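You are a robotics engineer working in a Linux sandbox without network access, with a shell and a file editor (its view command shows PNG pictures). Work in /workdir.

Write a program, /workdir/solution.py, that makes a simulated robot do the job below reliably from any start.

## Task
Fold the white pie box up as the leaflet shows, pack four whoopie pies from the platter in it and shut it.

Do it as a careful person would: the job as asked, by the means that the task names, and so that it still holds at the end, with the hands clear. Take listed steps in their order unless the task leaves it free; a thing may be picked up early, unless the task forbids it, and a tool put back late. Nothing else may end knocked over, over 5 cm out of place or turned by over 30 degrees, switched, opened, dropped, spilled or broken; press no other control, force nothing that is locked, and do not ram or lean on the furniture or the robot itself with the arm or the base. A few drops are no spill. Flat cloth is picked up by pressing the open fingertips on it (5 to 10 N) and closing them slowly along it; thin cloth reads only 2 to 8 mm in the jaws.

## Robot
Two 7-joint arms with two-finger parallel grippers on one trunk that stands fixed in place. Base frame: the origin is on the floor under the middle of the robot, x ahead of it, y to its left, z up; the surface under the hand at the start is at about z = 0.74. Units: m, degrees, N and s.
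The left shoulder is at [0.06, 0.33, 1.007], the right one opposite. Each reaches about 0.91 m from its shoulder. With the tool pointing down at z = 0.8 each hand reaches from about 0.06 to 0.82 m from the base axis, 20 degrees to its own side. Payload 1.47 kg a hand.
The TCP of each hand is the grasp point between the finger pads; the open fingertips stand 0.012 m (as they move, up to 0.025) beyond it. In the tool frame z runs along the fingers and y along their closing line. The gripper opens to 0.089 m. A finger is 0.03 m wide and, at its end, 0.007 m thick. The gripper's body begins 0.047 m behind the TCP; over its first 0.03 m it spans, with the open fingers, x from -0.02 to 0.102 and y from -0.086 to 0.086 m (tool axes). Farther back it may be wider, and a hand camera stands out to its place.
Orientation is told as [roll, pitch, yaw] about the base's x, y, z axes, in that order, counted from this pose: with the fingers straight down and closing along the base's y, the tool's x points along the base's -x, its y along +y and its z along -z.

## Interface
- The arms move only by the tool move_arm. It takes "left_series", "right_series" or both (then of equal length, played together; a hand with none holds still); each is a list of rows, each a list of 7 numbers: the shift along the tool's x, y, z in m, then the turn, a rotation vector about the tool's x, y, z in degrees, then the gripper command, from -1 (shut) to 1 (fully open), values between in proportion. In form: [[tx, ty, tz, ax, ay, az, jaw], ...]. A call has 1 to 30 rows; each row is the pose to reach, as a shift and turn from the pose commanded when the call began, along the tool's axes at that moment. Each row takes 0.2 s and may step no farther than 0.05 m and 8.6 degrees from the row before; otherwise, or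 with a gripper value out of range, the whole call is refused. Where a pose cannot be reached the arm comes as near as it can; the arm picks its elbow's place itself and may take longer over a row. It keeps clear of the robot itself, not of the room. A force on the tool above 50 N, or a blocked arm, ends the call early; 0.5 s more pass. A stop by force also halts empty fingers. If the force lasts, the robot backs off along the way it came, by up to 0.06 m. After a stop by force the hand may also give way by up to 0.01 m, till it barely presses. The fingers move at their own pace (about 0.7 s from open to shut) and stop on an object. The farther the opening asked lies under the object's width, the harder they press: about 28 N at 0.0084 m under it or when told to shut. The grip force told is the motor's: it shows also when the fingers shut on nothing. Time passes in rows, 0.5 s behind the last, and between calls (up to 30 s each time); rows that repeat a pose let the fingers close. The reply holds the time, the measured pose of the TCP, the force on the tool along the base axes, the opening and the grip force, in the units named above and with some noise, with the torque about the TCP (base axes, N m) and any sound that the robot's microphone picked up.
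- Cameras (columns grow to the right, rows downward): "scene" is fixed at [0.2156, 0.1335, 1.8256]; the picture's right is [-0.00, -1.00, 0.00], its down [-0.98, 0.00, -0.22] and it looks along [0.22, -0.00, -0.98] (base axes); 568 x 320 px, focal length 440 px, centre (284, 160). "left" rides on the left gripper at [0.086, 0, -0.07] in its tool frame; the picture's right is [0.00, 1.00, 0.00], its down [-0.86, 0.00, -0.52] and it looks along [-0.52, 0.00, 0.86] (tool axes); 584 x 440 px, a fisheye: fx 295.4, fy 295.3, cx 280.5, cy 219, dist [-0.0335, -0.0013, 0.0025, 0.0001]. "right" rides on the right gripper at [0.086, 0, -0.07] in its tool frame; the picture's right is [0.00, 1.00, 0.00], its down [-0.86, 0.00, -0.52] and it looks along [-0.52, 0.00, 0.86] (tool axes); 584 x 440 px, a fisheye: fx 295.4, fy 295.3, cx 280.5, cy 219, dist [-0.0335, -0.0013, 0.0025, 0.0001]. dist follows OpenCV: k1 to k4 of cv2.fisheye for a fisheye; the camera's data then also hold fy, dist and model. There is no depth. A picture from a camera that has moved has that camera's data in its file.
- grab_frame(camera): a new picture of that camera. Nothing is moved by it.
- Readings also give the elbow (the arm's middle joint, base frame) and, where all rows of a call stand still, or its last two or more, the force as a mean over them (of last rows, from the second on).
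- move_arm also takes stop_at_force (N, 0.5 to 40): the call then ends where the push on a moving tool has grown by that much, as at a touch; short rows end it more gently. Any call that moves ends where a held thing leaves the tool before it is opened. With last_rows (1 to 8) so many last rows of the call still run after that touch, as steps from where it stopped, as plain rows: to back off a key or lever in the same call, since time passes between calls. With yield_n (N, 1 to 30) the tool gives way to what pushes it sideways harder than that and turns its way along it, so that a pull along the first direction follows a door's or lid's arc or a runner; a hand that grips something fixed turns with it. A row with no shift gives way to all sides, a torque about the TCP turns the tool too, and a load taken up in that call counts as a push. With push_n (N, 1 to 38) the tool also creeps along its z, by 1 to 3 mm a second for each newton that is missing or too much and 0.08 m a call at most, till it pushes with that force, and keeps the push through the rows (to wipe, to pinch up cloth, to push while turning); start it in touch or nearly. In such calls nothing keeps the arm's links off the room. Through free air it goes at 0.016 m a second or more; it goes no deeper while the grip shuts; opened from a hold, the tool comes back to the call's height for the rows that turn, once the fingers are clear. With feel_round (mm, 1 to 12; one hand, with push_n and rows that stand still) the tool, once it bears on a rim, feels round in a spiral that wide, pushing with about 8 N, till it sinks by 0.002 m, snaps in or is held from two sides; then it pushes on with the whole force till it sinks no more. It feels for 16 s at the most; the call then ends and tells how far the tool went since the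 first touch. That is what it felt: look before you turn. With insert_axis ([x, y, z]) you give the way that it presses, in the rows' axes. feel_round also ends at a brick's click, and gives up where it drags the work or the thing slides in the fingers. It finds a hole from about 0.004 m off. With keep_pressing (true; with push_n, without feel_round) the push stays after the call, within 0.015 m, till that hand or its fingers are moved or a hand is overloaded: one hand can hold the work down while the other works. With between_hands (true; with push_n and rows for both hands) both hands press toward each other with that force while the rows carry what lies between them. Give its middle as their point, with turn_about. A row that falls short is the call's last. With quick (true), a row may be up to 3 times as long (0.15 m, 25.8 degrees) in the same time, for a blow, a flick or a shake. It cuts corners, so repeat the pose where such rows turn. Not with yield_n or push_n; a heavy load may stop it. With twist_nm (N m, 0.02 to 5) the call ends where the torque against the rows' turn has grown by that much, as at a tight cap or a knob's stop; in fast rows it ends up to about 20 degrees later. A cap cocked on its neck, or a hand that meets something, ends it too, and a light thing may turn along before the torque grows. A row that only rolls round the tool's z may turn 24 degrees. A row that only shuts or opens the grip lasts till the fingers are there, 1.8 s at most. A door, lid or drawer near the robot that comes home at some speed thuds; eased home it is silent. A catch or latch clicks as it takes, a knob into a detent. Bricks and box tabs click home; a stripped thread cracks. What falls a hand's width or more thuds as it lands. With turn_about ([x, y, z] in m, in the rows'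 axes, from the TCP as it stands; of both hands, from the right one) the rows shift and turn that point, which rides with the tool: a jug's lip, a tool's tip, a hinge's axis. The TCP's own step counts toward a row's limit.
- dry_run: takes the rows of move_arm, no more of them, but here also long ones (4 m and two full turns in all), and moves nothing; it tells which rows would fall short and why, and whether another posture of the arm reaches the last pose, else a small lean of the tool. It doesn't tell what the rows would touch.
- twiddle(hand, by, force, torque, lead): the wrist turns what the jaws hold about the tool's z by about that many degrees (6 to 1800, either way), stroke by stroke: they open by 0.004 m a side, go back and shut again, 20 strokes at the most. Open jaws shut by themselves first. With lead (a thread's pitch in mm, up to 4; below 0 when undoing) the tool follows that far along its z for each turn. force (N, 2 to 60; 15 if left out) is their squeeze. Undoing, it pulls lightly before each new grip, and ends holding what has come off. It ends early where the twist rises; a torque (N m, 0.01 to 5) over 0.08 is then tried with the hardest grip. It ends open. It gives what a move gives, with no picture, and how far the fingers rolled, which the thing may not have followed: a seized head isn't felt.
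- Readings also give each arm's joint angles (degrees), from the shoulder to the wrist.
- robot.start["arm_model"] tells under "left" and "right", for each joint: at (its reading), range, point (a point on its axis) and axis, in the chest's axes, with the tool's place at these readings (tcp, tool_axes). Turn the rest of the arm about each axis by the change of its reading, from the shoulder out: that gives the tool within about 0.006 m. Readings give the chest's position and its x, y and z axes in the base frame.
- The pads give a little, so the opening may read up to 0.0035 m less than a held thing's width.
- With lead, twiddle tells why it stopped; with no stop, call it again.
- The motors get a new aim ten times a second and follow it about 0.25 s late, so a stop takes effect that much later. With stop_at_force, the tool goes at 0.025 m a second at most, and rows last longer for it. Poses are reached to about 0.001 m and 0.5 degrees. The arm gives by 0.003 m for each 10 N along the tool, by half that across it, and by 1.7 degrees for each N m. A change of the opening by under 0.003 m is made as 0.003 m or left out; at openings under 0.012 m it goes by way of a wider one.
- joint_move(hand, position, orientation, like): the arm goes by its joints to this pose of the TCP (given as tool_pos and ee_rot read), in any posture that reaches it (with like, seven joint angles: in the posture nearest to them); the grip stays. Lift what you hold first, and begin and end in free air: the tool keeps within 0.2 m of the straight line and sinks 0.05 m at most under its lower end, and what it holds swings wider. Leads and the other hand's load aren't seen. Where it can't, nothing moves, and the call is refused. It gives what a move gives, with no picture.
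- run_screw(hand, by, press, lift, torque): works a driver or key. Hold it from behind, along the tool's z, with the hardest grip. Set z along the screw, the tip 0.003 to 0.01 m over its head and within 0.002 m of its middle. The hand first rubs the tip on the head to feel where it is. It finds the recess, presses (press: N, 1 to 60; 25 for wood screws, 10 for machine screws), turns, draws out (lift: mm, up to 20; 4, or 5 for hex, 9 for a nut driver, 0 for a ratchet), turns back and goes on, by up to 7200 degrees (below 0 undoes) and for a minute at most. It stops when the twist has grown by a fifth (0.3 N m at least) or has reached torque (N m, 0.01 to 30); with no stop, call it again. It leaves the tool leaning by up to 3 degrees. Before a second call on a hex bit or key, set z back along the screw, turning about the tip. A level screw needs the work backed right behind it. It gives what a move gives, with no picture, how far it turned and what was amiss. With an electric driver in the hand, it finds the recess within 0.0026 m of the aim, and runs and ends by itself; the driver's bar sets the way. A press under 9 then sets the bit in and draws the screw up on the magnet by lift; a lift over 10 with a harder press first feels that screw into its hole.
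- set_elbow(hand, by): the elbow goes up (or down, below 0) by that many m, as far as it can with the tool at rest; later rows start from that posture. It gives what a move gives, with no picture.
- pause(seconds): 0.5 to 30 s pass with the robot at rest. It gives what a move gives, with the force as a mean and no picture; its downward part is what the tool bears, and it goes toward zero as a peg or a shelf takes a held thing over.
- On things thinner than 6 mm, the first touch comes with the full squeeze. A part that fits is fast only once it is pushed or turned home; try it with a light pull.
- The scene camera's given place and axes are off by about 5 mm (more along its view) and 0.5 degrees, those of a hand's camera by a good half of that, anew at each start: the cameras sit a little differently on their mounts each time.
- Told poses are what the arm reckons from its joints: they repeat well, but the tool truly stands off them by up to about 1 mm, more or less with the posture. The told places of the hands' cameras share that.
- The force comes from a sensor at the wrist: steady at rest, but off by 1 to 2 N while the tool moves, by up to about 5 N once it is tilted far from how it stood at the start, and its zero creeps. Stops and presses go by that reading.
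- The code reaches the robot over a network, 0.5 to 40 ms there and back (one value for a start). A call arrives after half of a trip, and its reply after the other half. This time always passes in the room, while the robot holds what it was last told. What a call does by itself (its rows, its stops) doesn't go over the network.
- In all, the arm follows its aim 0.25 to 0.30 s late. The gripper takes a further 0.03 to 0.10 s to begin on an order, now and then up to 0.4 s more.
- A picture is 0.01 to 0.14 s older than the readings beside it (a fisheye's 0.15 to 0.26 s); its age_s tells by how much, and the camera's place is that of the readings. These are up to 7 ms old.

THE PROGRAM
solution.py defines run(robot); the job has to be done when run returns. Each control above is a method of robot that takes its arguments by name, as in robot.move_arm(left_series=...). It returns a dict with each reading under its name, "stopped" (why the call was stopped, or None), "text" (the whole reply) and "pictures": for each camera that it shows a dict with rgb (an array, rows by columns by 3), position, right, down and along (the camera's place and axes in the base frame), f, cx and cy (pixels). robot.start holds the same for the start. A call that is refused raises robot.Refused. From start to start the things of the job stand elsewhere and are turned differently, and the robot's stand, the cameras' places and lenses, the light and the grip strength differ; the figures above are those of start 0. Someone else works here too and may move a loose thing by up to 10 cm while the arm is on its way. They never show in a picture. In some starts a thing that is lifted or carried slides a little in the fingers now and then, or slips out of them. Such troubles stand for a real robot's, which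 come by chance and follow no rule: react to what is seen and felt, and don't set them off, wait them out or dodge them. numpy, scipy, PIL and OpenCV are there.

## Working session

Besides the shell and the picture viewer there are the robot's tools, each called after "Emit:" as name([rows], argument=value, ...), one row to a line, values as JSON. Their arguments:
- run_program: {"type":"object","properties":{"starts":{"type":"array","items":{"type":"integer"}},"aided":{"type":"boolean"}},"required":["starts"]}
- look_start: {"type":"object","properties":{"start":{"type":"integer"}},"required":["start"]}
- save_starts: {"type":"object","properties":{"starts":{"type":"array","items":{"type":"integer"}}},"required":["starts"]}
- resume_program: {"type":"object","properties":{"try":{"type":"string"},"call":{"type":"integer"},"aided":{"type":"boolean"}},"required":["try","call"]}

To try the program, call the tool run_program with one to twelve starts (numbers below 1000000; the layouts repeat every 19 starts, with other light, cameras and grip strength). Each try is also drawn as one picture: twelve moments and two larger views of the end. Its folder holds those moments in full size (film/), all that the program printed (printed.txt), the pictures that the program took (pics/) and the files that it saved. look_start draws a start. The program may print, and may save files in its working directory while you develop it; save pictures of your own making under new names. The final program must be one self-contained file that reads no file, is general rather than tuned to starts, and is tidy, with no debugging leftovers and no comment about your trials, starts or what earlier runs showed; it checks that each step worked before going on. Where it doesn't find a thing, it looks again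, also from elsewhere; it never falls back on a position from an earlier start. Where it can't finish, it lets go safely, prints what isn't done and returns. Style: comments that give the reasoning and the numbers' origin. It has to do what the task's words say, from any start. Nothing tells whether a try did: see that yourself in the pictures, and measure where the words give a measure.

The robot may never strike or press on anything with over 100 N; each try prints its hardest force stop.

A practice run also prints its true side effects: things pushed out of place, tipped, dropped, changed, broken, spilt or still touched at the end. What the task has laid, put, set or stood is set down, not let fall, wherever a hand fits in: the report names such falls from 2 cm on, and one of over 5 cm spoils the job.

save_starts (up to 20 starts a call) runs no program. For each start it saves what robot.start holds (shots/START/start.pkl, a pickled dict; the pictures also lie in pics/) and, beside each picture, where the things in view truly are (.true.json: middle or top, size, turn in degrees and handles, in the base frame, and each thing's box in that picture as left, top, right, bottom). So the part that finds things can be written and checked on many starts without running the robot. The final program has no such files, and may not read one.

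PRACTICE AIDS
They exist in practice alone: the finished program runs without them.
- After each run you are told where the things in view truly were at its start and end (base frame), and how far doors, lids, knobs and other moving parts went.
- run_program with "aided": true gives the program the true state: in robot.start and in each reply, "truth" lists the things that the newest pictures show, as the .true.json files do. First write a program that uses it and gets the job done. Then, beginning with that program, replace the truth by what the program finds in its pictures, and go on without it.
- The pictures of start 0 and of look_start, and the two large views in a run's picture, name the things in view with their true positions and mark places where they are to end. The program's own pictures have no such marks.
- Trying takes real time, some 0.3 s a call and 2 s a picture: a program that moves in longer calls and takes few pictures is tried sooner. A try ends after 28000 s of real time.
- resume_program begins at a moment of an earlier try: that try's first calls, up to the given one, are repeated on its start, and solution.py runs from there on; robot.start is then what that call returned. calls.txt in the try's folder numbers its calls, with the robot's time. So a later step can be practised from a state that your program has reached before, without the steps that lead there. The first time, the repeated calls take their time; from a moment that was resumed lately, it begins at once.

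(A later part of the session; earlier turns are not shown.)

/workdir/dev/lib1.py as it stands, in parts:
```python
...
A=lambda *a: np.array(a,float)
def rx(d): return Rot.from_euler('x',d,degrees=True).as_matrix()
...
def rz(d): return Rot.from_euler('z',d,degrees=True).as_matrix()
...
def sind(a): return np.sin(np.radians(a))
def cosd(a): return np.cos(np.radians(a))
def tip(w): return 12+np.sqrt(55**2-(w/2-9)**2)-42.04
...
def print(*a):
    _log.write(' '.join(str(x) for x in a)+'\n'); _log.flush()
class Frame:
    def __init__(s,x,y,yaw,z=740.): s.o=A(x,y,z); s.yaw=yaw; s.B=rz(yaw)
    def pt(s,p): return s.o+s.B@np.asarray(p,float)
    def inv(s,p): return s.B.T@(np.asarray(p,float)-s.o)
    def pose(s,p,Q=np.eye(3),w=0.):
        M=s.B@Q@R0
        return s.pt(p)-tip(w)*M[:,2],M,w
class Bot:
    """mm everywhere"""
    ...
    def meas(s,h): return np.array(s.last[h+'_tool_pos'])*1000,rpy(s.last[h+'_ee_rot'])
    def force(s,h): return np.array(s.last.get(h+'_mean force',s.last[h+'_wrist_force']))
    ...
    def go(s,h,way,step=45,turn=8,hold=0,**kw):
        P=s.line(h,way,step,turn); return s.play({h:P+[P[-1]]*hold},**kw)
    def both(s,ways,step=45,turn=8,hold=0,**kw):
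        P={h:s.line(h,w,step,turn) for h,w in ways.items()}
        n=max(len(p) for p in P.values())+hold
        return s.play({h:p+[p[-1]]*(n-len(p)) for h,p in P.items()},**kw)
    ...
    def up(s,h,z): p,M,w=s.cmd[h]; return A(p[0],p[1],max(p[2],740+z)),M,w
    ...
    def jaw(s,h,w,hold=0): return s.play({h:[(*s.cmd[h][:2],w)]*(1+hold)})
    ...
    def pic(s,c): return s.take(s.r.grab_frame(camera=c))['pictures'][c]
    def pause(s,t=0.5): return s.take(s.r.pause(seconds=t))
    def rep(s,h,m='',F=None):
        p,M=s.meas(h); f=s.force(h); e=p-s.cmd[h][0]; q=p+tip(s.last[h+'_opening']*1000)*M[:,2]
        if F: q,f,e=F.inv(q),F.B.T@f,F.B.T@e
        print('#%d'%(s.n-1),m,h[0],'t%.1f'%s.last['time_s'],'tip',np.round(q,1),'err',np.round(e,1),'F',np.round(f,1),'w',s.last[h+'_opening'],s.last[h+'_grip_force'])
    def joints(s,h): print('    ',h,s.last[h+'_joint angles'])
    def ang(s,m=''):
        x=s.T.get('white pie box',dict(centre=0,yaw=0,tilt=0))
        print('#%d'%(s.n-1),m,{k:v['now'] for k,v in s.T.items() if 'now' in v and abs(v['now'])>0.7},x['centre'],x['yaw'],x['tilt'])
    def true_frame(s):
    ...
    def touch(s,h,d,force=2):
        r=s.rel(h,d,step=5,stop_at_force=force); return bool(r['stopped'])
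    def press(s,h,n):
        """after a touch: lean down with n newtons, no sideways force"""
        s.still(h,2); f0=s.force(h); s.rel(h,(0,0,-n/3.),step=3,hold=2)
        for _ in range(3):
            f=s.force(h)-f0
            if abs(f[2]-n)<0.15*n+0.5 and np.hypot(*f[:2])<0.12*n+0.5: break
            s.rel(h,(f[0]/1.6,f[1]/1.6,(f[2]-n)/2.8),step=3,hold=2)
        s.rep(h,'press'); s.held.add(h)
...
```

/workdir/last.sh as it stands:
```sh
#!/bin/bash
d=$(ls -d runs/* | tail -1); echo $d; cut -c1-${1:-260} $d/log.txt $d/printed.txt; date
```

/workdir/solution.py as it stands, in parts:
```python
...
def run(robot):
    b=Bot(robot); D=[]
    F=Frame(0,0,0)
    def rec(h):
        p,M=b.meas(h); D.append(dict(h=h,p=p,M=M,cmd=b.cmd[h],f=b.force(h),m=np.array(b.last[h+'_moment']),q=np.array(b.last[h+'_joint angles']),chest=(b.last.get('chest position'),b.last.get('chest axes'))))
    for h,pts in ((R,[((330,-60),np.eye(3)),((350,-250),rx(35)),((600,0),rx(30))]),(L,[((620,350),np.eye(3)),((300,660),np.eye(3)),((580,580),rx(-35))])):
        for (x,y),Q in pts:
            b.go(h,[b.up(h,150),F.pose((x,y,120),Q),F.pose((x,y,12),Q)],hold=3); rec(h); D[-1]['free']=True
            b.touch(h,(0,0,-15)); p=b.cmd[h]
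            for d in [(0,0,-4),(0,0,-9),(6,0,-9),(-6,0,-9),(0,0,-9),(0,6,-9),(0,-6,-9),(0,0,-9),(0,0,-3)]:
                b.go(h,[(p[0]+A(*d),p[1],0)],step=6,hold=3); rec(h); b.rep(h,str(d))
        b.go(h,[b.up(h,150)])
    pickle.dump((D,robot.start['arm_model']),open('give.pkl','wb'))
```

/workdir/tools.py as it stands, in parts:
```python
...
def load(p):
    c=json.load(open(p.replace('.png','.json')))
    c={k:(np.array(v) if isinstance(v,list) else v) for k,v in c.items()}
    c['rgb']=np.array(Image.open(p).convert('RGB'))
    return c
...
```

```bash
cd /workdir && python - <<'EOF'
s=open('dev/lib1.py').read()
a=s.index('    def press(s'); 
s=s[:a]+'''    def give(s,h):
        m=s.model[h]; Rm=np.eye(3); t=np.zeros(3); ax=[];pt=[]
        for a,p,d in zip(np.array(m['axis']),np.array(m['point']),np.radians(np.array(s.last[h+'_joint angles'])-m['at'])):
            a=Rm@a; p=Rm@p+t; ax.append(a); pt.append(p)
            S=Rot.from_rotvec(a*d).as_matrix(); Rm=S@Rm; t=S@(t-p)+p
        J=np.cross(ax,Rm@m['tcp']+t-np.array(pt)).T; z=s.cmd[h][1][:,2]
        return J*(1300/A(1500,1500,1000,1000,1000,800,800))@J.T+0.16*np.eye(3)+0.08*np.outer(z,z)
    def press(s,h,n):
        p,M,w=s.cmd[h]; C=s.give(h); f0=s.force(h)
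        G=lambda f=(0,0,0): (p+C@(A(0,0,-n)+f),M,w)
        s.go(h,[G()],step=4); s.rep(h,'press'); s.held.add(h)
        return G
    def let(s,h):
        s.held.discard(h)
    def spin(s,h,by):
        p,M,w=s.cmd[h]; n=int(np.ceil(abs(by)/22))
        return s.play({h:[(p,M@rz(-by*k/n),w) for k in range(1,n+1)]}) if abs(by)<175 else (s.spin(h,by/2),s.spin(h,by/2))
'''
s=s.replace("s.n=0\n","s.n=0; s.model=robot.start.get('arm_model') or ARM\n")
import pickle
am=pickle.load(open('shots/0/start.pkl','rb'))['arm_model']
s=s.replace("class Frame:","ARM=%r\nclass Frame:"%am)
open('dev/lib1.py','w').write(s)
EOF
cat > dev/s1.py <<'EOF'
HOLD={L:rx(-35),R:rx(35)}
UP=A(0,0,1)
def other(h): return R if h==L else L
def hold(b,F,h,u,v,n=22,Q=None):
    Q=HOLD[h] if Q is None else Q
    b.go(h,[b.up(h,110),F.pose((u,v,90),Q),F.pose((u,v,11),Q)],hold=1)
    b.touch(h,(0,0,-15)); return b.press(h,n)
def unhold(b,h,z=110):
    b.let(h); p,M=b.meas(h)
    b.go(h,[(p+A(0,0,3),b.cmd[h][1],b.cmd[h][2])],step=5)
    b.go(h,[b.up(h,z)])
def drag(b,F,G):
    pt={L:(0,210),R:(0,-125)}
    b.both({h:[b.up(h,110),F.pose((*pt[h],90)),F.pose((*pt[h],12))] for h in pt},hold=1)
    z={}
    for h in (L,R):
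        b.touch(h,(0,0,-15)); z[h]=b.cmd[h][0][2]-740-tip(0); b.rep(h,'touch',F)
    C={h:b.give(h) for h in pt}
    n=int(max(np.linalg.norm(G.o-F.o)/10,abs(G.yaw-F.yaw)/2))+1
    H=[Frame(*(F.o+(G.o-F.o)*k/n)[:2],F.yaw+(G.yaw-F.yaw)*k/n) for k in range(0,n+1)]
    path={}
    for h in pt:
        d=G.pt((*pt[h],0))-F.pt((*pt[h],0)); d/=np.linalg.norm(d)+1
        path[h]=[shift(K.pose((*pt[h],z[h])),C[h]@(A(0,0,-8)+2.6*d*(K is not H[0]))) for K in H+[G]]+[G.pose((*pt[h],z[h]+2))]
    b.play(path)
    b.both({L:[b.up(L,150)],R:[b.up(R,150)]})
def shift(pose,d): return pose[0]+d,pose[1],pose[2]
def lift(b,F,h,crease,out,Q,length,T,N,at,top=48,n=24):
    g=other(h)
    c=A(*crease,0); o=A(*out,0); ow=F.B@o
    P=lambda s,z: F.pose(c+o*(s+15)+A(0,0,z),Q)
    b.go(h,[b.up(h,110),P(length+8,90),P(length+8,9)],hold=1)
    b.touch(h,(0,0,-15)); z0=b.cmd[h][0][2]-740-tip(0); b.rep(h,'table',F); f0=b.force(h); C=b.give(h)
    G=hold(b,F,g,*at,n)
    def row(s,z,f): return shift(P(s,z),C@f),G(-f*A(.75,.75,0))
    def play(rows): b.play({h:[r[0] for r in rows],g:[r[1] for r in rows]})
    play([row(length+4,z0,-2*UP)]+[row(length,z0,-2.5*UP-N*k*ow) for k in (0,.25,.5,.75,1,1)])
    b.rep(h,'edge',F); b.rep(g,'holder',F); b.ang()
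    p,M=b.meas(h); ds=(F.inv(p+tip(0)*M[:,2])-c)@o-15-length; print('   ds',ds)
    rows=[]
    for a in np.r_[0,2,4,6,9:top+1:3]:
        rad=ow*cosd(a)+UP*sind(a); tan=UP*cosd(a)-ow*sind(a)
        rows.append(row(length*cosd(a)+1.5*sind(a)+ds,z0+length*sind(a),-rad*N*np.interp(a,[20,50],[1,.8])+tan*T*np.interp(a,[0,14,50],[0,1,.8])))
    for i,j in ((0,6),(6,10),(10,30)):
        play(rows[i:j]+rows[i:j][-1:]); b.rep(h,'arc',F); b.rep(g,'holder',F); b.ang()
    z=np.zeros(3)
    play([row(length*cosd(a)+ds+e,z0+length*sind(a),z) for a,e in ((top-3,0),(top-12,2),(top-22,4),(top-30,8))]+[row(length+6,8,z)]*2); b.ang('released')
    return row,play,ow,ds
def side(b,F,h,sg):
    row,play,ow,ds=lift(b,F,h,(sg*91.5,8*sg),(sg,0),np.eye(3),50.5,5.6,14,(-sg*10,-sg*12))
    rows=[row(50.5*cosd(a)+ds,max(6,50.5*sind(a)-10),-ow*np.interp(a,[18,26,60],[3,8,6])) for a in range(18,61,6)]
    play(rows+rows[-1:]); b.rep(h,'60',F); b.ang()
    rows=[row(s+ds,z,-ow*f-UP*d) for s,z,f,d in ((15,34,5,0),(5,34,5,0),(-5,34,5,0),(-13,34,4,1),(-21,34,4,2),(-28,33,3,2),(-33,32,3,3),(-36,31,3,3))]
    play(rows+rows[-1:]*20); b.rep(h,'over',F); b.ang()
    play([row(s,z,0*UP) for s,z in ((-28,38),(-15,46),(0,53),(10,60),(10,90),(10,90))]); b.ang('released')
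def ear(b,F,h,su,sv):
    P=lambda u,v,z=22: F.pose((su*u,sv*v,z))
    b.go(h,[b.up(h,110),P(130,128,90),P(130,128)])
    b.go(h,[P(78,128),P(55,115),P(55,76)],step=10,hold=15); b.rep(h,'ear',F); b.ang()
    b.go(h,[P(55,115),P(55,115,90)],step=20,hold=1); b.ang('released')
def run(robot):
    b=Bot(robot)
    b.pic('scene')
    F=b.true_frame(); print(F.o,F.yaw)
    G=Frame(430,260,0)
    drag(b,F,G); b.pic('scene'); F=b.true_frame(); print(F.o,F.yaw); b.joints(L); b.joints(R)
    b.go(L,[F.pose((10,100,120))])
    side(b,F,R,-1); b.joints(R)
    b.go(R,[F.pose((-80,-120,110))])
    unhold(b,L); b.go(L,[F.pose((100,60,130))])
    b.pic('scene'); F=b.true_frame(); print(F.o,F.yaw)
    side(b,F,L,1); b.joints(L)
    b.go(L,[F.pose((80,60,110))])
    unhold(b,R); b.go(R,[F.pose((-100,-130,130))])
    b.pic('scene'); F=b.true_frame(); print(F.o,F.yaw); b.ang('SIDES DONE')
    hold(b,F,L,0,0,15)
    ear(b,F,R,-1,-1); ear(b,F,R,1,-1)
    unhold(b,L); b.pic('scene'); b.pause(); b.ang('EARS DONE')
EOF
cat dev/lib1.py dev/s1.py > solution.py
```

```text
(no output)
```

Emit:
run_program(starts=[0], aided=true)

```text
start 0: the program ran to its end; ended at 104 s after 57 calls; force stops 0; side effects: none; picture: runs/017_start0/film.png
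truly, at the start (base frame, m): white pie box middle [0.443, 0.244, 0.741], turned -5.0 degrees; whoopie pie middle [0.549, -0.105, 0.766], turned 172.0 degrees; white pie box inside top [0.443, 0.246, 0.743], turned -5.0 degrees; whoopie pie middle [0.598, -0.183, 0.766], turned 102.0 degrees; whoopie pie middle [0.476, -0.151, 0.766], turned -118.0 degrees; whoopie pie middle [0.525, -0.229, 0.766], turned 32.0 degrees; white pie box front wall middle [0.431, 0.122, 0.741], turned to -0.0 degrees (shut 90.0, open 0.0); white pie box wall top middle [0.428, 0.093, 0.741], turned to -0.0 degrees (shut 90.0, open 0.0); platter middle [0.537, -0.167, 0.746], turned 32.0 degrees; white pie box inner wall middle [0.426, 0.065, 0.741], turned to 0.0 degrees (shut 90.0, open 0.0); white pie box right front ear middle [0.548, 0.111, 0.741], turned to -0.0 degrees (shut 90.0, open 0.0); white pie box left front ear middle [0.315, 0.133, 0.741], turned to -0.0 degrees (shut 90.0, open 0.0); white pie box right side middle [0.559, 0.233, 0.741], turned to 0.0 degrees (shut 90.0, open 0.0); white pie box left side middle [0.326, 0.255, 0.741], turned to 0.0 degrees (shut 90.0, open 0.0); white pie box back wall middle [0.454, 0.366, 0.741], turned to -0.0 degrees (shut 90.0, open 0.0); leaflet middle [0.745, 0.223, 0.873], turned -92.0 degrees
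truly, at the end (base frame, m): white pie box middle [0.431, 0.258, 0.742], turned -1.0 degrees; whoopie pie middle [0.549, -0.105, 0.766], turned 172.0 degrees; white pie box inside top [0.431, 0.259, 0.743], turned -1.0 degrees; whoopie pie middle [0.598, -0.183, 0.766], turned 102.0 degrees; whoopie pie middle [0.476, -0.151, 0.766], turned -118.0 degrees; whoopie pie middle [0.525, -0.229, 0.766], turned 32.0 degrees; white pie box right front ear middle [0.499, 0.156, 0.773], turned to 75.2 degrees (shut 90.0, open 0.0); white pie box front wall middle [0.428, 0.136, 0.742], turned to 0.0 degrees (shut 90.0, open 0.0); white pie box right side middle [0.529, 0.256, 0.766], turned to 76.2 degrees (shut 90.0, open 0.0); white pie box wall top middle [0.428, 0.107, 0.742], turned to 0.1 degrees (shut 90.0, open 0.0); white pie box inner wall middle [0.427, 0.078, 0.742], turned to -0.0 degrees (shut 90.0, open 0.0); white pie box back wall middle [0.434, 0.38, 0.742], turned to -0.0 degrees (shut 90.0, open 0.0); white pie box left side middle [0.314, 0.26, 0.746], turned to 9.2 degrees (shut 90.0, open 0.0); white pie box right back ear middle [0.532, 0.377, 0.766], turned to -0.4 degrees (shut 90.0, open 0.0); white pie box left back ear middle [0.317, 0.382, 0.746], turned to 0.0 degrees (shut 90.0, open 0.0); white pie box left front ear middle [0.312, 0.138, 0.746], turned to 0.0 degrees (shut 90.0, open 0.0)
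truly, parts that move: white pie box front wall turns from 90 (shut) to 0 (open) degrees: -0 at the start, -0 to -0 on the way, 0 at the end; white pie box wall top turns from 90 (shut) to 0 (open) degrees: -0 at the start, -0 to 0.1 on the way, 0.1 at the end; white pie box inner wall turns from 90 (shut) to 0 (open) degrees: 0 at the start, 0 to 0 on the way, -0 at the end; white pie box right front ear turns from 90 (shut) to 0 (open) degrees: -0 at the start, -10.8 to 134.8 on the way, 75.2 at the end; white pie box left front ear turns from 90 (shut) to 0 (open) degrees: -0 at the start, -0 to -0 on the way, 0 at the end; white pie box right side turns from 90 (shut) to 0 (open) degrees: 0 at the start, 0 to 139.8 on the way, 76.2 at the end; white pie box left side turns from 90 (shut) to 0 (open) degrees: 0 at the start, 0 to 21.5 on the way, 9.2 at the end; white pie box back wall turns from 90 (shut) to 0 (open) degrees: -0 at the start, -0 to -0 on the way, -0 at the end
```

```bash
cd /workdir && ./last.sh
```

```text
runs/017_start0
[443. 244. 740.] -5.494279586942186
#3 touch l t4.4 tip [  0.  209.8   3.5] err [0. 0. 0.] F [-0.2  0.5  1.2] w 0.0 22.6
#4 touch r t5.7 tip [   0.3 -125.7    2.8] err [0. 0. 0.] F [ 0.1 -0.5  0.8] w 0.0 22.2
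[432.66666667 258.33333333 740.        ] -1.484014675662106
     left [60.4, -37.5, -75.3, 136.9, -42.1, 61.6, -168.2]
     right [85.0, 34.6, -42.5, 91.8, 25.1, 63.5, -144.1]
#10 table r t13.3 tip [-165.3   -8.6    0.2] err [0. 0. 0.] F [ 0.3 -0.2  0.2] w 0.0 23.0
#13 press l t17.8 tip [442.8 270.4 744.3] err [ 3.5 -0.6  7.8] F [ 1.9  0.4 18.8] w 0.0 22.0
#14 edge r t19.7 tip [-157.3   -8.4    0.2] err [-12.8   2.9  -0.1] F [-14.1  -1.8   3.4] w 0.0 21.9
#14 holder l t19.7 tip [ 9.7 12.3  4.3] err [8.6 1.4 9.4] F [ 9.9  1.8 20.4] w 0.0 22.4
#14  {} [0.433, 0.258, 0.741] -1.0 0
   ds 0.34168495126880316
#15 arc r t21.6 tip [-156.4   -8.6   10.1] err [-13.4   1.5  -3.9] F [-13.5   0.1  -2.2] w 0.0 21.4
#15 holder l t21.6 tip [ 9.3 12.2  4.3] err [8.5 1.5 9.4] F [11.2  1.3 20.2] w 0.0 22.6
#15  {'left side': 11.0} [0.433, 0.258, 0.741] -1.0 0
#16 arc r t23.2 tip [-154.    -8.3   19. ] err [-13.5   2.5  -3.2] F [-14.1  -0.8  -0.6] w 0.0 21.7
#16 holder l t23.2 tip [ 9.2 12.3  4.3] err [8.3 1.5 9.4] F [11.2  1.2 19.9] w 0.0 21.6
#16  {'left side': 21.5} [0.433, 0.258, 0.741] -1.0 0
#17 arc r t25.5 tip [-132.2  -11.2   35.8] err [-0.1  0.4  0.5] F [ 0.1  0.1 -0.2] w 0.0 22.9
#17 holder l t25.5 tip [ 8.3 12.6  4.3] err [6.1 1.3 9. ] F [ 6.   2.7 20.2] w 0.0 22.1
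#17  {'left side': 6.9} [0.432, 0.258, 0.741] -1.0 0
#18 released {'left side': 6.9} [0.432, 0.258, 0.741] -1.0 0
#19 60 r t29.6 tip [-127.1   -8.7   34.9] err [-0.7  0.4  0.3] F [ 0.2  0.  -0.3] w 0.0 22.3
#19  {'left side': 9.2} [0.432, 0.258, 0.741] -1.0 0
#20 over r t35.7 tip [-68.6  -9.2  29.6] err [-0.2  0.3  0.4] F [-0.1 -0.2  0.2] w 0.0 22.6
#20  {'left side': 9.2} [0.432, 0.258, 0.741] -1.0 0
#21 released {'left side': 9.2} [0.432, 0.258, 0.741] -1.0 0
     right [91.4, 44.6, -36.0, 79.4, 26.9, 64.6, -127.1]
[431.6 258.4 740. ] -1.5223884623848294
#28 table l t46.2 tip [165.2   8.2   0.8] err [0. 0. 0.] F [-0.3  0.3  0.9] w 0.0 22.0
#31 press r t52.2 tip [421.9 247.6 744.2] err [ 4.6  6.1 18.7] F [ 0.5 -0.4 21.6] w 0.0 22.1
#32 edge l t54.1 tip [157.7   7.7   1.3] err [7.8 0.7 5.5] F [14.4 -0.7  2. ] w 0.0 22.3
#32 holder r t54.1 tip [ -9.6 -11.2   4.2] err [-6.3  9.3 16.4] F [-8.   2.1 20.9] w 0.0 22.5
#32  {'left side': 9.2} [0.432, 0.259, 0.741] -1.0 0
   ds 0.7254486625527932
#33 arc l t56.0 tip [156.9   7.9  10.9] err [6.5 1.2 2.3] F [12.8  0.5 -1.9] w 0.0 22.2
#33 holder r t56.0 tip [ -9.6 -11.2   4.2] err [-6.8  9.4 16.3] F [-9.1  1.5 21.1] w 0.0 22.8
#33  {'right side': 11.1, 'left side': 9.2} [0.432, 0.259, 0.741] -1.0 0
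#34 arc l t57.5 tip [153.8   8.   20.9] err [6.8 1.1 3.7] F [13.7  0.4 -0.4] w 0.0 22.6
#34 holder r t57.5 tip [ -9.6 -11.2   4.2] err [-6.8  9.4 16.3] F [-8.8  1.6 21.4] w 0.0 22.0
#34  {'right side': 22.9, 'left side': 9.2} [0.432, 0.258, 0.741] -1.0 0
#35 arc l t59.8 tip [142.5   8.1  38.2] err [6.8 0.4 5.8] F [12.   0.   5.4] w 0.0 21.7
#35 holder r t59.8 tip [ -9.6 -11.2   4.2] err [-4.   8.6 16.9] F [-6.   1.8 20.4] w 0.0 22.6
#35  {'right side': 46.5, 'left side': 9.2} [0.432, 0.258, 0.741] -1.0 0
#36 released {'right side': 19.2, 'left side': 9.2} [0.432, 0.258, 0.741] -1.0 0
#37 60 l t63.9 tip [133.    8.1  34.4] err [3.3 0.5 2.2] F [6.  0.8 1.5] w 0.0 21.8
#37  {'right side': 60.2, 'left side': 9.2} [0.432, 0.258, 0.741] -1.0 0
#38 over l t70.0 tip [73.7  8.1 31.5] err [ 4.4 -0.   3. ] F [8.2 1.4 3. ] w 0.0 22.0
#38  {'right side': 139.8, 'left side': 9.2, 'right back ear': -10.8, 'right front ear': -10.8} [0.432, 0.258, 0.741] -1.0 0
#39 released {'right side': 79.6, 'left side': 9.2} [0.432, 0.258, 0.741] -1.0 0
     left [119.8, -41.6, -102.6, 117.8, -47.8, 61.4, -140.4]
[431.2 257.8 740. ] -1.2180139527104383
#44 SIDES DONE {'right side': 79.5, 'left side': 9.2} [0.431, 0.258, 0.742] -1.0 0
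#47 press l t81.2 tip [431.2 256.7 744.9] err [ 2.  -0.   4.7] F [ 2.2  0.1 12.1] w 0.0 22.3
#49 ear r t88.9 tip [-55.7 -76.9  22. ] err [-0.9 -0.8 -0. ] F [ 0.1 -0.1  0.2] w 0.0 22.3
#49  {'right side': 79.5, 'left side': 9.2} [0.431, 0.258, 0.741] -1.0 0
#50 released {'right side': 79.5, 'left side': 9.2} [0.431, 0.258, 0.741] -1.0 0
#52 ear r t99.2 tip [ 55.1 -76.3  23.2] err [-0.1 -0.2  1.2] F [-0.3 -0.6  0.1] w 0.0 23.6
#52  {'right front ear': 134.8, 'right side': 78.2, 'left side': 9.2} [0.431, 0.258, 0.741] -1.0 0
#53 released {'right front ear': 75.2, 'right side': 76.2, 'left side': 9.2} [0.431, 0.258, 0.741] -1.0 0
#57 EARS DONE {'right front ear': 75.2, 'right side': 76.2, 'left side': 9.2} [0.431, 0.258, 0.742] -1.0 0
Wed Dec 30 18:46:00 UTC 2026
```

```bash
cd /workdir && python - <<'EOF'
s=open('dev/s1.py').read()
a=s.index('def lift('); 
s=s[:a]+'''class Lift:
    def __init__(s,b,F,h,crease,out,Q,length,T,N,at,n=26):
        s.b,s.F,s.h,s.g,s.Q,s.len,s.T,s.N=b,F,h,other(h),Q,length,T,N
        s.c=A(*crease,0); s.o=A(*out,0); s.ow=F.B@s.o; s.ds=0; s.z0=0
        b.go(h,[b.up(h,110),s.P(length+8,90),s.P(length+8,9)],hold=1)
        b.touch(h,(0,0,-15)); s.z0=b.cmd[h][0][2]-740-tip(0); b.rep(h,'table',F); s.f0=b.force(h); s.C=b.give(h)
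        s.G=hold(b,F,s.g,*at,n)
    def P(s,d,z): return s.F.pose(s.c+s.o*(d+s.ds+15)+A(0,0,z+s.z0),s.Q)
    def play(s,rows):
        """rows: out, up, push in, push up"""
        f=[-s.ow*r[2]+UP*r[3] for r in rows]
        s.b.play({s.h:[shift(s.P(*r[:2]),s.C@k) for r,k in zip(rows,f)],s.g:[s.G(-k*A(.75,.75,0)) for k in f]})
        s.b.rep(s.h,'lift',s.F); s.b.ang()
        return (s.b.force(s.h)-s.f0)@s.ow
    def where(s):
        p,M=s.b.meas(s.h); return (s.F.inv(p+tip(0)*M[:,2])-s.c)@s.o-15-s.ds
    def first(s,top):
        l,N,T=s.len,s.N,s.T
        s.play([(l+4,0,0,-2)]+[(l,0,N*k,-2.5) for k in (0,.3,.65,1,1)])
        s.ds+=s.where()-l; print('   ds',s.ds)
        rows=[]
        for a in np.r_[0,3,6,9:top+1:4]:
            t=T*np.interp(a,[0,14,50],[0,1,.8])
            rows.append((l*cosd(a)+1.5*sind(a),l*sind(a),N*cosd(a)+t*sind(a),t*cosd(a)-N*sind(a)*np.interp(a,[10,40],[1,.7])))
        s.play(rows+rows[-1:])
        s.play([(l*cosd(a)+e,l*sind(a),0,0) for a,e in ((top-3,1),(top-12,3),(top-22,6))]+[(l+6,5,0,0)])
    def second(s):
        l,N,T=s.len,s.N,s.T
        rows=[(l+3,1,0,0),(l-1,1,N*.5,0),(l-1,1,N*.9,0)]
        for a in range(13,62,6):
            n=N*np.interp(a,[20,60],[.95,.5]); t=T*np.interp(a,[8,22,60],[0,1,.75])
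            rows.append((l*cosd(a),l*sind(a)-8,n,max(-1,(t-n*sind(a))/cosd(a))))
        return s.play(rows+rows[-1:])
def side(b,F,h,sg):
    K=Lift(b,F,h,(sg*91.5,8*sg),(sg,0),np.eye(3),50.5,5.6,14,(-sg*10,-sg*12))
    K.first(41); n=K.second(); print('   n',n)
    rows=[(15,34,5,0),(5,34,5,0),(-5,34,5,0),(-13,34,4,-1),(-21,34,4,-2),(-28,32,4,-3),(-33,29.5,4,-4),(-36,27.5,4,-4)]
    K.play(rows+rows[-1:]*20)
    K.play([(s,z,0,0) for s,z in ((-33,32),(-28,38),(-15,46),(0,53),(10,60),(10,90),(10,90))])
def ear(b,F,h,su,sv):
    P=lambda u,v,z=22: F.pose((su*u,sv*v,z))
    b.go(h,[b.up(h,110),P(130,128,90),P(130,128)])
    b.go(h,[P(78,128),P(55,115),P(57,69)],step=12,hold=15); b.rep(h,'ear',F); b.ang()
    b.go(h,[P(55,110),P(55,112,90)],step=20,hold=1); b.ang('released')
def front(b,F):
    h=R
    b.go(h,[b.up(h,110),F.pose((0,-215,100))]); b.spin(h,-90); b.joints(h)
    K=Lift(b,F,h,(0,-96.5),(0,-1),rz(-90),108,2.6,7.5,(0,0),22)
    K.first(41)
    b.go(h,[F.pose((0,-235,60),rz(-90)),F.pose((0,-235,110),rz(-90))]); b.spin(h,90); b.go(L,[K.G()])
    b.ang('FRONT LIFTED')
def roll(b,F):
    h=R
    def P(v,z,tilt,w,lead=0):
        y=A(0,cosd(tilt),sind(tilt))
        return F.pose(A(0,v,z)-y*(w/2+lead),rx(tilt),w)
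    b.go(h,[P(-220,80,30,0,7),P(-220,13,30,0,7)])
    way=[P(-196,13,30,0,7)]+[P(-96.5-r*cosd(a),r*sind(a),30,w,7) for a,r,w in ((15,97,0),(25,94,0),(35,92,0),(45,90,24),(55,90,48),(65,90,48),(75,90,48),(85,90,48),(90,90,48))]
    b.go(h,way,step=16,hold=1); b.rep(h,'90',F); b.ang()
    for k in (20,40,60):
        b.go(h,[P(-96.5+39*sind(k),52.7+39*cosd(k),30,48,7)],step=8,hold=1); b.rep(h,'b%d'%k,F); b.ang()
    b.go(h,[P(-60,64,30,48),P(-57,54,30,48)],step=8,hold=1); b.rep(h,'b90',F); b.ang()
    b.pic('right'); b.pic('scene')
    for k,tilt in ((110,24),(130,18),(145,12),(160,6),(170,3),(178,0)):
        v=-89.5+34*sind(k)-1.5*cosd(k); z=52.7+34*cosd(k)+1.5*sind(k)
        b.go(h,[P(v,z,tilt,(v+98)/cosd(tilt))],step=8,hold=2); b.rep(h,'b%d'%k,F); b.ang()
    b.pic('right'); b.pic('scene')
    b.jaw(h,40,2); b.ang('open'); b.go(h,[b.up(h,130)],hold=2); b.ang('ROLLED')
def run(robot):
    b=Bot(robot)
    b.pic('scene')
    F=b.true_frame(); print(F.o,F.yaw)
    G=Frame(430,260,0)
    drag(b,F,G); b.pic('scene'); F=b.true_frame(); print(F.o,F.yaw); b.joints(L); b.joints(R)
    b.go(L,[F.pose((10,100,120))])
    side(b,F,R,-1); b.joints(R)
    b.go(R,[F.pose((-80,-120,110))])
    unhold(b,L); b.go(L,[F.pose((100,60,130))])
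    b.pic('scene'); F=b.true_frame(); print(F.o,F.yaw)
    side(b,F,L,1); b.joints(L)
    b.go(L,[F.pose((80,60,110))])
    unhold(b,R); b.go(R,[F.pose((-100,-130,130))])
    b.pic('scene'); F=b.true_frame(); print(F.o,F.yaw); b.ang('SIDES DONE')
    hold(b,F,L,0,20,17)
    ear(b,F,R,-1,-1); ear(b,F,R,1,-1)
    unhold(b,L); b.pic('scene'); b.pause(); b.ang('EARS DONE')
    F=b.true_frame(); front(b,F); b.pic('scene'); roll(b,F); unhold(b,L); b.pic('scene'); b.pause(); b.ang('FRONT DONE')
'''
open('dev/s1.py','w').write(s)
EOF
cat dev/lib1.py dev/s1.py > solution.py
```

```text
(no output)
```

Emit:
run_program(starts=[0], aided=true)

```text
start 0: the program ran to its end; ended at 141 s after 89 calls; force stops 0; side effects: none; picture: runs/018_start0/film.png
truly, at the start (base frame, m): white pie box middle [0.443, 0.244, 0.741], turned -5.0 degrees; whoopie pie middle [0.549, -0.105, 0.766], turned 172.0 degrees; white pie box inside top [0.443, 0.246, 0.743], turned -5.0 degrees; whoopie pie middle [0.598, -0.183, 0.766], turned 102.0 degrees; whoopie pie middle [0.476, -0.151, 0.766], turned -118.0 degrees; whoopie pie middle [0.525, -0.229, 0.766], turned 32.0 degrees; white pie box front wall middle [0.431, 0.122, 0.741], turned to -0.0 degrees (shut 90.0, open 0.0); white pie box wall top middle [0.428, 0.093, 0.741], turned to -0.0 degrees (shut 90.0, open 0.0); platter middle [0.537, -0.167, 0.746], turned 32.0 degrees; white pie box inner wall middle [0.426, 0.065, 0.741], turned to 0.0 degrees (shut 90.0, open 0.0); white pie box right front ear middle [0.548, 0.111, 0.741], turned to -0.0 degrees (shut 90.0, open 0.0); white pie box left front ear middle [0.315, 0.133, 0.741], turned to -0.0 degrees (shut 90.0, open 0.0); white pie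 box right side middle [0.559, 0.233, 0.741], turned to 0.0 degrees (shut 90.0, open 0.0); white pie box left side middle [0.326, 0.255, 0.741], turned to 0.0 degrees (shut 90.0, open 0.0); white pie box back wall middle [0.454, 0.366, 0.741], turned to -0.0 degrees (shut 90.0, open 0.0); leaflet middle [0.745, 0.223, 0.873], turned -92.0 degrees
truly, at the end (base frame, m): white pie box middle [0.432, 0.258, 0.742], turned -1.0 degrees; whoopie pie middle [0.549, -0.105, 0.766], turned 172.0 degrees; white pie box inside top [0.432, 0.26, 0.743], turned -1.0 degrees; whoopie pie middle [0.598, -0.183, 0.766], turned 102.0 degrees; whoopie pie middle [0.476, -0.151, 0.766], turned -118.0 degrees; whoopie pie middle [0.525, -0.229, 0.766], turned 32.0 degrees; white pie box left front ear middle [0.361, 0.161, 0.773], turned to 80.5 degrees (shut 90.0, open 0.0); white pie box right front ear middle [0.5, 0.159, 0.773], turned to 80.4 degrees (shut 90.0, open 0.0); white pie box right side middle [0.53, 0.256, 0.766], turned to 76.0 degrees (shut 90.0, open 0.0); white pie box left side middle [0.334, 0.26, 0.766], turned to 76.3 degrees (shut 90.0, open 0.0); white pie box front wall middle [0.43, 0.136, 0.742], turned to 0.3 degrees (shut 90.0, open 0.0); white pie box wall top middle [0.429, 0.107, 0.742], turned to -0.2 degrees (shut 90.0, open 0.0); white pie box back wall middle [0.434, 0.38, 0.741], turned to -0.0 degrees (shut 90.0, open 0.0); white pie box inner wall middle [0.429, 0.079, 0.742], turned to -0.2 degrees (shut 90.0, open 0.0); white pie box right back ear middle [0.533, 0.378, 0.766], turned to -3.0 degrees (shut 90.0, open 0.0); white pie box left back ear middle [0.335, 0.382, 0.766], turned to -4.0 degrees (shut 90.0, open 0.0)
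truly, parts that move: white pie box front wall turns from 90 (shut) to 0 (open) degrees: -0 at the start, -0 to 0.3 on the way, 0.3 at the end; white pie box wall top turns from 90 (shut) to 0 (open) degrees: -0 at the start, -0.2 to 0.1 on the way, -0.2 at the end; white pie box inner wall turns from 90 (shut) to 0 (open) degrees: 0 at the start, -0.2 to 0 on the way, -0.2 at the end; white pie box right front ear turns from 90 (shut) to 0 (open) degrees: -0 at the start, -15.9 to 143.2 on the way, 80.4 at the end; white pie box left front ear turns from 90 (shut) to 0 (open) degrees: -0 at the start, -16.9 to 143.5 on the way, 80.5 at the end; white pie box right side turns from 90 (shut) to 0 (open) degrees: 0 at the start, 0 to 141.9 on the way, 76 at the end; white pie box left side turns from 90 (shut) to 0 (open) degrees: 0 at the start, 0 to 142.3 on the way, 76.3 at the end; white pie box back wall turns from 90 (shut) to 0 (open) degrees: -0 at the start, -0 to -0 on the way, -0 at the end
```

```bash
cd /workdir && ./last.sh
```

```text
runs/018_start0
[443. 244. 740.] -5.494279586942186
#3 touch l t4.4 tip [  0.  209.8   3.5] err [0. 0. 0.] F [-0.2  0.5  1.2] w 0.0 22.6
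#4 touch r t5.7 tip [   0.1 -125.8    2.8] err [0. 0. 0.] F [ 0.1 -0.3  0.7] w 0.0 22.2
[432.         258.66666667 740.        ] -1.1873073157288265
     left [60.6, -37.4, -75.4, 136.7, -42.1, 61.9, -168.4]
     right [84.7, 34.9, -42.4, 91.5, 25.1, 63.6, -143.8]
#10 table r t13.3 tip [-164.9   -7.8   -0.1] err [0. 0. 0.] F [ 0.1 -0.1  0.4] w 0.0 22.5
#13 press l t17.8 tip [441.5 271.4 744.5] err [ 3.7 -0.4  8.8] F [ 3.1  1.6 21.1] w 0.0 22.2
#14 lift r t19.5 tip [-157.2   -8.8    0.4] err [-12.5   2.4   0.4] F [-14.5  -1.7   3.6] w 0.0 22.2
#14  {} [0.432, 0.259, 0.741] -1.0 0
   ds 0.17357753843887735
#15 lift r t22.6 tip [-144.8   -9.    34.3] err [-11.1   2.3   1.5] F [-13.2  -1.2   4.5] w 0.0 22.2
#15  {'left side': 41.5} [0.432, 0.259, 0.741] -1.0 0
#16 lift r t24.0 tip [-162.9   -8.3    5.6] err [ 0.2 -0.3  0.7] F [ 0.  -0.6  0.2] w 0.0 22.9
#16  {'left side': 16.0} [0.432, 0.259, 0.741] -1.0 0
#17 lift r t27.1 tip [-128.1   -8.7   34.9] err [-3.3  0.8 -1.4] F [-3.8  0.5 -1.4] w 0.0 22.1
#17  {'left side': 65.9} [0.432, 0.259, 0.741] -1.0 0
   n 3.913667320542314
#18 lift r t33.2 tip [-74.7  -7.2  27.4] err [-7.   2.6  2.4] F [-9.7 -2.4  4.6] w 0.0 22.4
#18  {'left side': 142.3, 'left front ear': -16.9, 'left back ear': -16.9} [0.432, 0.259, 0.741] -1.0 0
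#19 lift r t35.1 tip [-116.7   -8.3   90.6] err [-0.1 -0.3  0.7] F [ 0.  -0.1  0. ] w 0.0 22.7
#19  {'left side': 81.0, 'left back ear': -4.1, 'left front ear': -4.1} [0.432, 0.259, 0.741] -1.0 0
     right [91.4, 44.3, -35.8, 79.9, 26.8, 64.3, -127.4]
[432.2 258.8 740. ] -1.2180139527104383
#26 table l t43.1 tip [164.8   7.9   0.7] err [0. 0. 0.] F [-0.1  0.6  1. ] w 0.0 22.9
#29 press r t48.2 tip [422.1 247.7 744.4] err [ 5.2  6.4 20.5] F [ 0.7  0.8 23. ] w 0.0 22.2
#30 lift l t50.0 tip [157.8   8.6   1.1] err [8.  1.4 5.4] F [16.8 -0.4  1. ] w 0.0 21.9
#30  {'left side': 80.9, 'left front ear': -4.1} [0.433, 0.259, 0.741] -1.0 0
   ds 0.8029512227730606
#31 lift l t53.1 tip [146.    8.6  34.4] err [7.  1.4 5.6] F [12.3  1.1  4.1] w 0.0 22.1
#31  {'right side': 40.6, 'left side': 80.9, 'left front ear': -4.1} [0.433, 0.259, 0.741] -1.0 0
#32 lift l t54.4 tip [162.9   7.6   5.6] err [-0.7 -0.4 -0.1] F [ 0.1 -0.1  0.7] w 0.0 22.4
#32  {'right side': 15.6, 'left side': 80.9, 'left front ear': -4.1} [0.433, 0.259, 0.741] -1.0 0
#33 lift l t57.5 tip [129.4   8.   34.6] err [1.4 0.4 0.1] F [ 3.7  1.  -1.4] w 0.0 22.0
#33  {'right side': 65.1, 'left side': 80.9, 'left front ear': -4.1, 'left back ear': -4.1} [0.433, 0.259, 0.741] -1.0 0
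   n 3.7927643630804577
#34 lift l t63.7 tip [73.7  8.2 29.5] err [5.2 0.1 4.6] F [9.4 0.3 4.3] w 0.0 22.1
#34  {'right side': 141.9, 'left side': 80.9, 'right back ear': -15.8, 'right front ear': -15.9, 'left front ear': -4.1, 'left back ear': -4.0} [0.432, 0.259, 0.741] -1.0 0
#35 lift l t65.6 tip [117.6   7.6  91. ] err [ 0.4 -0.5  0.3] F [0.1 0.3 0.7] w 0.0 22.7
#35  {'left side': 80.9, 'right side': 80.7, 'left front ear': -4.1, 'right front ear': -3.1, 'right back ear': -3.1, 'left back ear': -4.0} [0.432, 0.259, 0.741] -1.0 0
     left [120.5, -41.2, -103.4, 117.0, -46.8, 61.7, -141.0]
[432.  258.6 740. ] -1.072622528302874
#40 SIDES DONE {'right side': 80.7, 'right back ear': -3.1, 'left front ear': -4.1, 'left side': 80.9, 'right front ear': -3.1, 'left back ear': -4.0} [0.432, 0.259, 0.742] -1.0 0
#43 press l t75.3 tip [432.5 278.3 744.6] err [ 2.6 -0.6  5.2] F [ 3.4  1.5 13.8] w 0.0 22.7
#45 ear r t82.8 tip [-56.9 -69.9  22.7] err [ 0.  -1.   0.7] F [ 0.5 -0.3  0.3] w 0.0 23.1
#45  {'left front ear': 143.5, 'left side': 77.7, 'right side': 80.7, 'right back ear': -3.1, 'left back ear': -4.0, 'right front ear': -3.1} [0.432, 0.258, 0.741] -1.0 0
#46 released {'left front ear': 80.5, 'right side': 80.7, 'left side': 76.3, 'right back ear': -3.1, 'left back ear': -4.0, 'right front ear': -3.1} [0.432, 0.258, 0.741] -1.0 0
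#48 ear r t93.1 tip [ 57.2 -69.5  23.5] err [ 0.1 -0.5  1.5] F [-0.5 -0.1  0.1] w 0.0 22.5
#48  {'right front ear': 143.2, 'right side': 76.9, 'left side': 76.3, 'left front ear': 80.5, 'left back ear': -4.0, 'right back ear': -3.1} [0.432, 0.258, 0.741] -1.0 0
#49 released {'right front ear': 80.4, 'left side': 76.3, 'right side': 76.0, 'left back ear': -4.0, 'right back ear': -3.1, 'left front ear': 80.5} [0.432, 0.258, 0.741] -1.0 0
#53 EARS DONE {'right front ear': 80.4, 'right side': 76.0, 'left side': 76.3, 'left front ear': 80.5, 'right back ear': -3.1, 'left back ear': -4.0} [0.432, 0.258, 0.742] -1.0 0
     right [47.0, 16.9, -1.7, 113.2, 0.8, 49.7, -44.2]
#57 table r t103.8 tip [   1.  -227.5    0.1] err [0. 0. 0.] F [-0.5 -0.   0.8] w 0.0 22.9
#60 press l t107.5 tip [432.2 257.7 744.3] err [ 2.9 -0.7  6.7] F [ 3.  -0.2 17.5] w 0.0 22.2
#61 lift r t109.2 tip [  -0.3 -218.5   -0. ] err [ 1.1 -3.7 -0.4] F [ 0.5 -6.4  2.4] w 0.0 21.8
#61  {'left side': 76.3, 'right side': 76.0, 'left front ear': 80.5, 'right front ear': 80.4, 'left back ear': -4.0, 'right back ear': -3.0} [0.432, 0.258, 0.741] -1.0 0
   ds -0.9714315185300393
#62 lift r t112.3 tip [  -1.8 -188.7   71.9] err [-0.7 -0.4  0.3] F [0.3 0.  0. ] w 0.0 22.5
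#62  {'left side': 76.3, 'right side': 76.0, 'left front ear': 80.5, 'right front ear': 80.4, 'left back ear': -4.0, 'right back ear': -3.0} [0.432, 0.258, 0.741] -1.0 0
#63 lift r t113.7 tip [  -0.4 -223.9    5.1] err [-0.4  0.6  0. ] F [0.3 0.4 0. ] w 0.0 23.3
#63  {'left side': 76.3, 'right side': 76.0, 'left front ear': 80.5, 'right front ear': 80.4, 'left back ear': -4.0, 'right back ear': -3.0} [0.432, 0.258, 0.741] -1.0 0
#66 FRONT LIFTED {'left side': 76.3, 'right side': 76.0, 'left front ear': 80.5, 'right front ear': 80.4, 'left back ear': -4.0, 'right back ear': -3.0} [0.432, 0.258, 0.741] -1.0 0
#69 90 r t123.2 tip [  -1.2 -123.4   74.8] err [-1.1 -0.2  0.3] F [ 0.  -0.3 -0.4] w 0.048 0.0
#69  {'left side': 76.3, 'left front ear': 80.5, 'right side': 76.0, 'right front ear': 80.4, 'left back ear': -4.0, 'right back ear': -3.0} [0.432, 0.258, 0.741] -1.0 0
#70 b20 r t124.3 tip [  -1.1 -110.7   74.3] err [-1.  -0.8  0.4] F [-0.3 -0.6 -0.3] w 0.048 0.1
#70  {'left front ear': 80.5, 'right front ear': 80.4, 'left side': 76.3, 'right side': 76.0, 'left back ear': -4.0, 'right back ear': -3.0} [0.432, 0.258, 0.741] -1.0 0
#71 b40 r t125.4 tip [ -1.1 -98.5  67.4] err [-1.  -0.3  0.3] F [ 0.1 -0.4 -0.4] w 0.048 0.0
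#71  {'left front ear': 80.5, 'right front ear': 80.4, 'left side': 76.3, 'right side': 76.0, 'left back ear': -4.0, 'right back ear': -3.0} [0.432, 0.258, 0.741] -1.0 0
#72 b60 r t126.6 tip [ -1.  -90.1  57.1] err [-1.  -0.6  0.4] F [-0.1 -0.5 -0.4] w 0.048 0.1
#72  {'left front ear': 80.5, 'right front ear': 80.4, 'left side': 76.3, 'right side': 76.0, 'left back ear': -4.0, 'right back ear': -3.0} [0.432, 0.258, 0.741] -1.0 0
#73 b90 r t128.1 tip [ -1.2 -77.4  42.4] err [-1.1  0.3  0.4] F [ 0.  -0.8 -0.4] w 0.048 0.1
#73  {'left front ear': 80.5, 'right front ear': 80.4, 'left side': 76.3, 'right side': 76.0, 'left back ear': -4.0, 'right back ear': -3.0} [0.432, 0.258, 0.741] -1.0 0
#76 b110 r t129.3 tip [ -0.7 -77.6  34.5] err [-0.7 -0.1  1.1] F [ 0.2 -0.3 -0.5] w 0.0452 0.1
#76  {'left front ear': 80.5, 'right front ear': 80.4, 'left side': 76.3, 'right side': 76.0, 'left back ear': -4.0, 'right back ear': -3.0} [0.432, 0.258, 0.741] -1.0 0
#77 b130 r t130.4 tip [ -1.2 -80.2  26.7] err [-1.2 -0.   0.5] F [ 0.1 -0.5 -0.5] w 0.0371 0.1
#77  {'left front ear': 80.5, 'right front ear': 80.4, 'left side': 76.3, 'right side': 76.0, 'left back ear': -4.0, 'right back ear': -3.0} [0.432, 0.258, 0.741] -1.0 0
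#78 b145 r t131.5 tip [ -1.4 -83.   23.6] err [-1.5  0.3  1. ] F [ 0.2 -0.2 -0.5] w 0.03 0.1
#78  {'left front ear': 80.5, 'right front ear': 80.4, 'left side': 76.3, 'right side': 76.0, 'left back ear': -4.0, 'right back ear': -3.0} [0.432, 0.258, 0.741] -1.0 0
#79 b160 r t132.6 tip [ -1.1 -87.5  20.7] err [-1.1 -0.4  0.6] F [ 0.1 -0.2 -0.4] w 0.0218 0.0
#79  {'left front ear': 80.5, 'right front ear': 80.4, 'left side': 76.3, 'right side': 76.0, 'left back ear': -4.0, 'right back ear': -3.0} [0.432, 0.258, 0.741] -1.0 0
#80 b170 r t133.8 tip [ -1.  -90.5  20. ] err [-1.1 -0.6  0.9] F [ 0.1 -0.  -0.4] w 0.016 0.0
#80  {'left front ear': 80.5, 'right front ear': 80.4, 'left side': 76.3, 'right side': 76.0, 'left back ear': -4.0, 'right back ear': -3.0} [0.432, 0.258, 0.741] -1.0 0
#81 b178 r t134.9 tip [ -1.2 -92.6  19.4] err [-1.4 -0.4  0.7] F [ 0.1 -0.1 -0.1] w 0.0113 0.0
#81  {'left front ear': 80.5, 'right front ear': 80.4, 'left side': 76.3, 'right side': 76.0, 'left back ear': -4.0, 'right back ear': -3.0} [0.432, 0.258, 0.741] -1.0 0
#84 open {'left front ear': 80.5, 'right front ear': 80.4, 'left side': 76.3, 'right side': 76.0, 'left back ear': -4.0, 'right back ear': -3.0} [0.432, 0.258, 0.741] -1.0 0
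#85 ROLLED {'left side': 76.3, 'right side': 76.0, 'left front ear': 80.5, 'right front ear': 80.4, 'left back ear': -4.0, 'right back ear': -3.0} [0.432, 0.258, 0.741] -1.0 0
#89 FRONT DONE {'left front ear': 80.5, 'right front ear': 80.4, 'right side': 76.0, 'left side': 76.3, 'right back ear': -3.0, 'left back ear': -4.0} [0.432, 0.258, 0.742] -1.0 0
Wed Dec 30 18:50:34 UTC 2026
```

```bash
cd /workdir && python - <<'EOF'
s=open('dev/s1.py').read()
s=s.replace("for a in np.r_[0,3,6,9:top+1:4]:","for a in np.degrees(np.r_[0,.7,1.7,3,4.7,6.7:l*np.radians(top):2.5]/l):")
s=s.replace("rz(-90),108,2.6,7.5,(0,0),22)\n    K.first(41)","rz(-90),108,2.6,10,(0,0),24)\n    K.first(36)")
a=s.index('def run(')
open('dev/s1.py','w').write(s[:a])
open('dev/r0.py','w').write(s[a:])
EOF
cat > dev/r.py <<'EOF'
def run(robot):
    b=Bot(robot); b.pic('scene')
    F=b.true_frame(); front(b,F); b.pic('scene'); roll(b,F); unhold(b,L); b.pic('scene'); b.pause(); b.ang('FRONT DONE')
EOF
cat dev/lib1.py dev/s1.py dev/r.py > solution.py; sed -n 50,56p runs/018_start0/calls.txt | cut -c1-150
cat > last.sh <<'EOF'
#!/bin/bash
d=$(ls -d runs/* | tail -1); echo $d; cat $d/log.txt $d/printed.txt | sed -e "s/left /l/g; s/right /r/g; s/front ear/FE/g; s/back ear/BE/g; s/lid wing/W/g; s/'//g; s/  */ /g" | cut -c1-${1:-260}; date
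EOF
```

```text
50 96.2 s move_arm
51 97.1 s move_arm
52 97.1 s grab_frame
53 98.1 s pause
54 99.5 s move_arm
55 101.0 s move_arm
56 102.5 s move_arm
```

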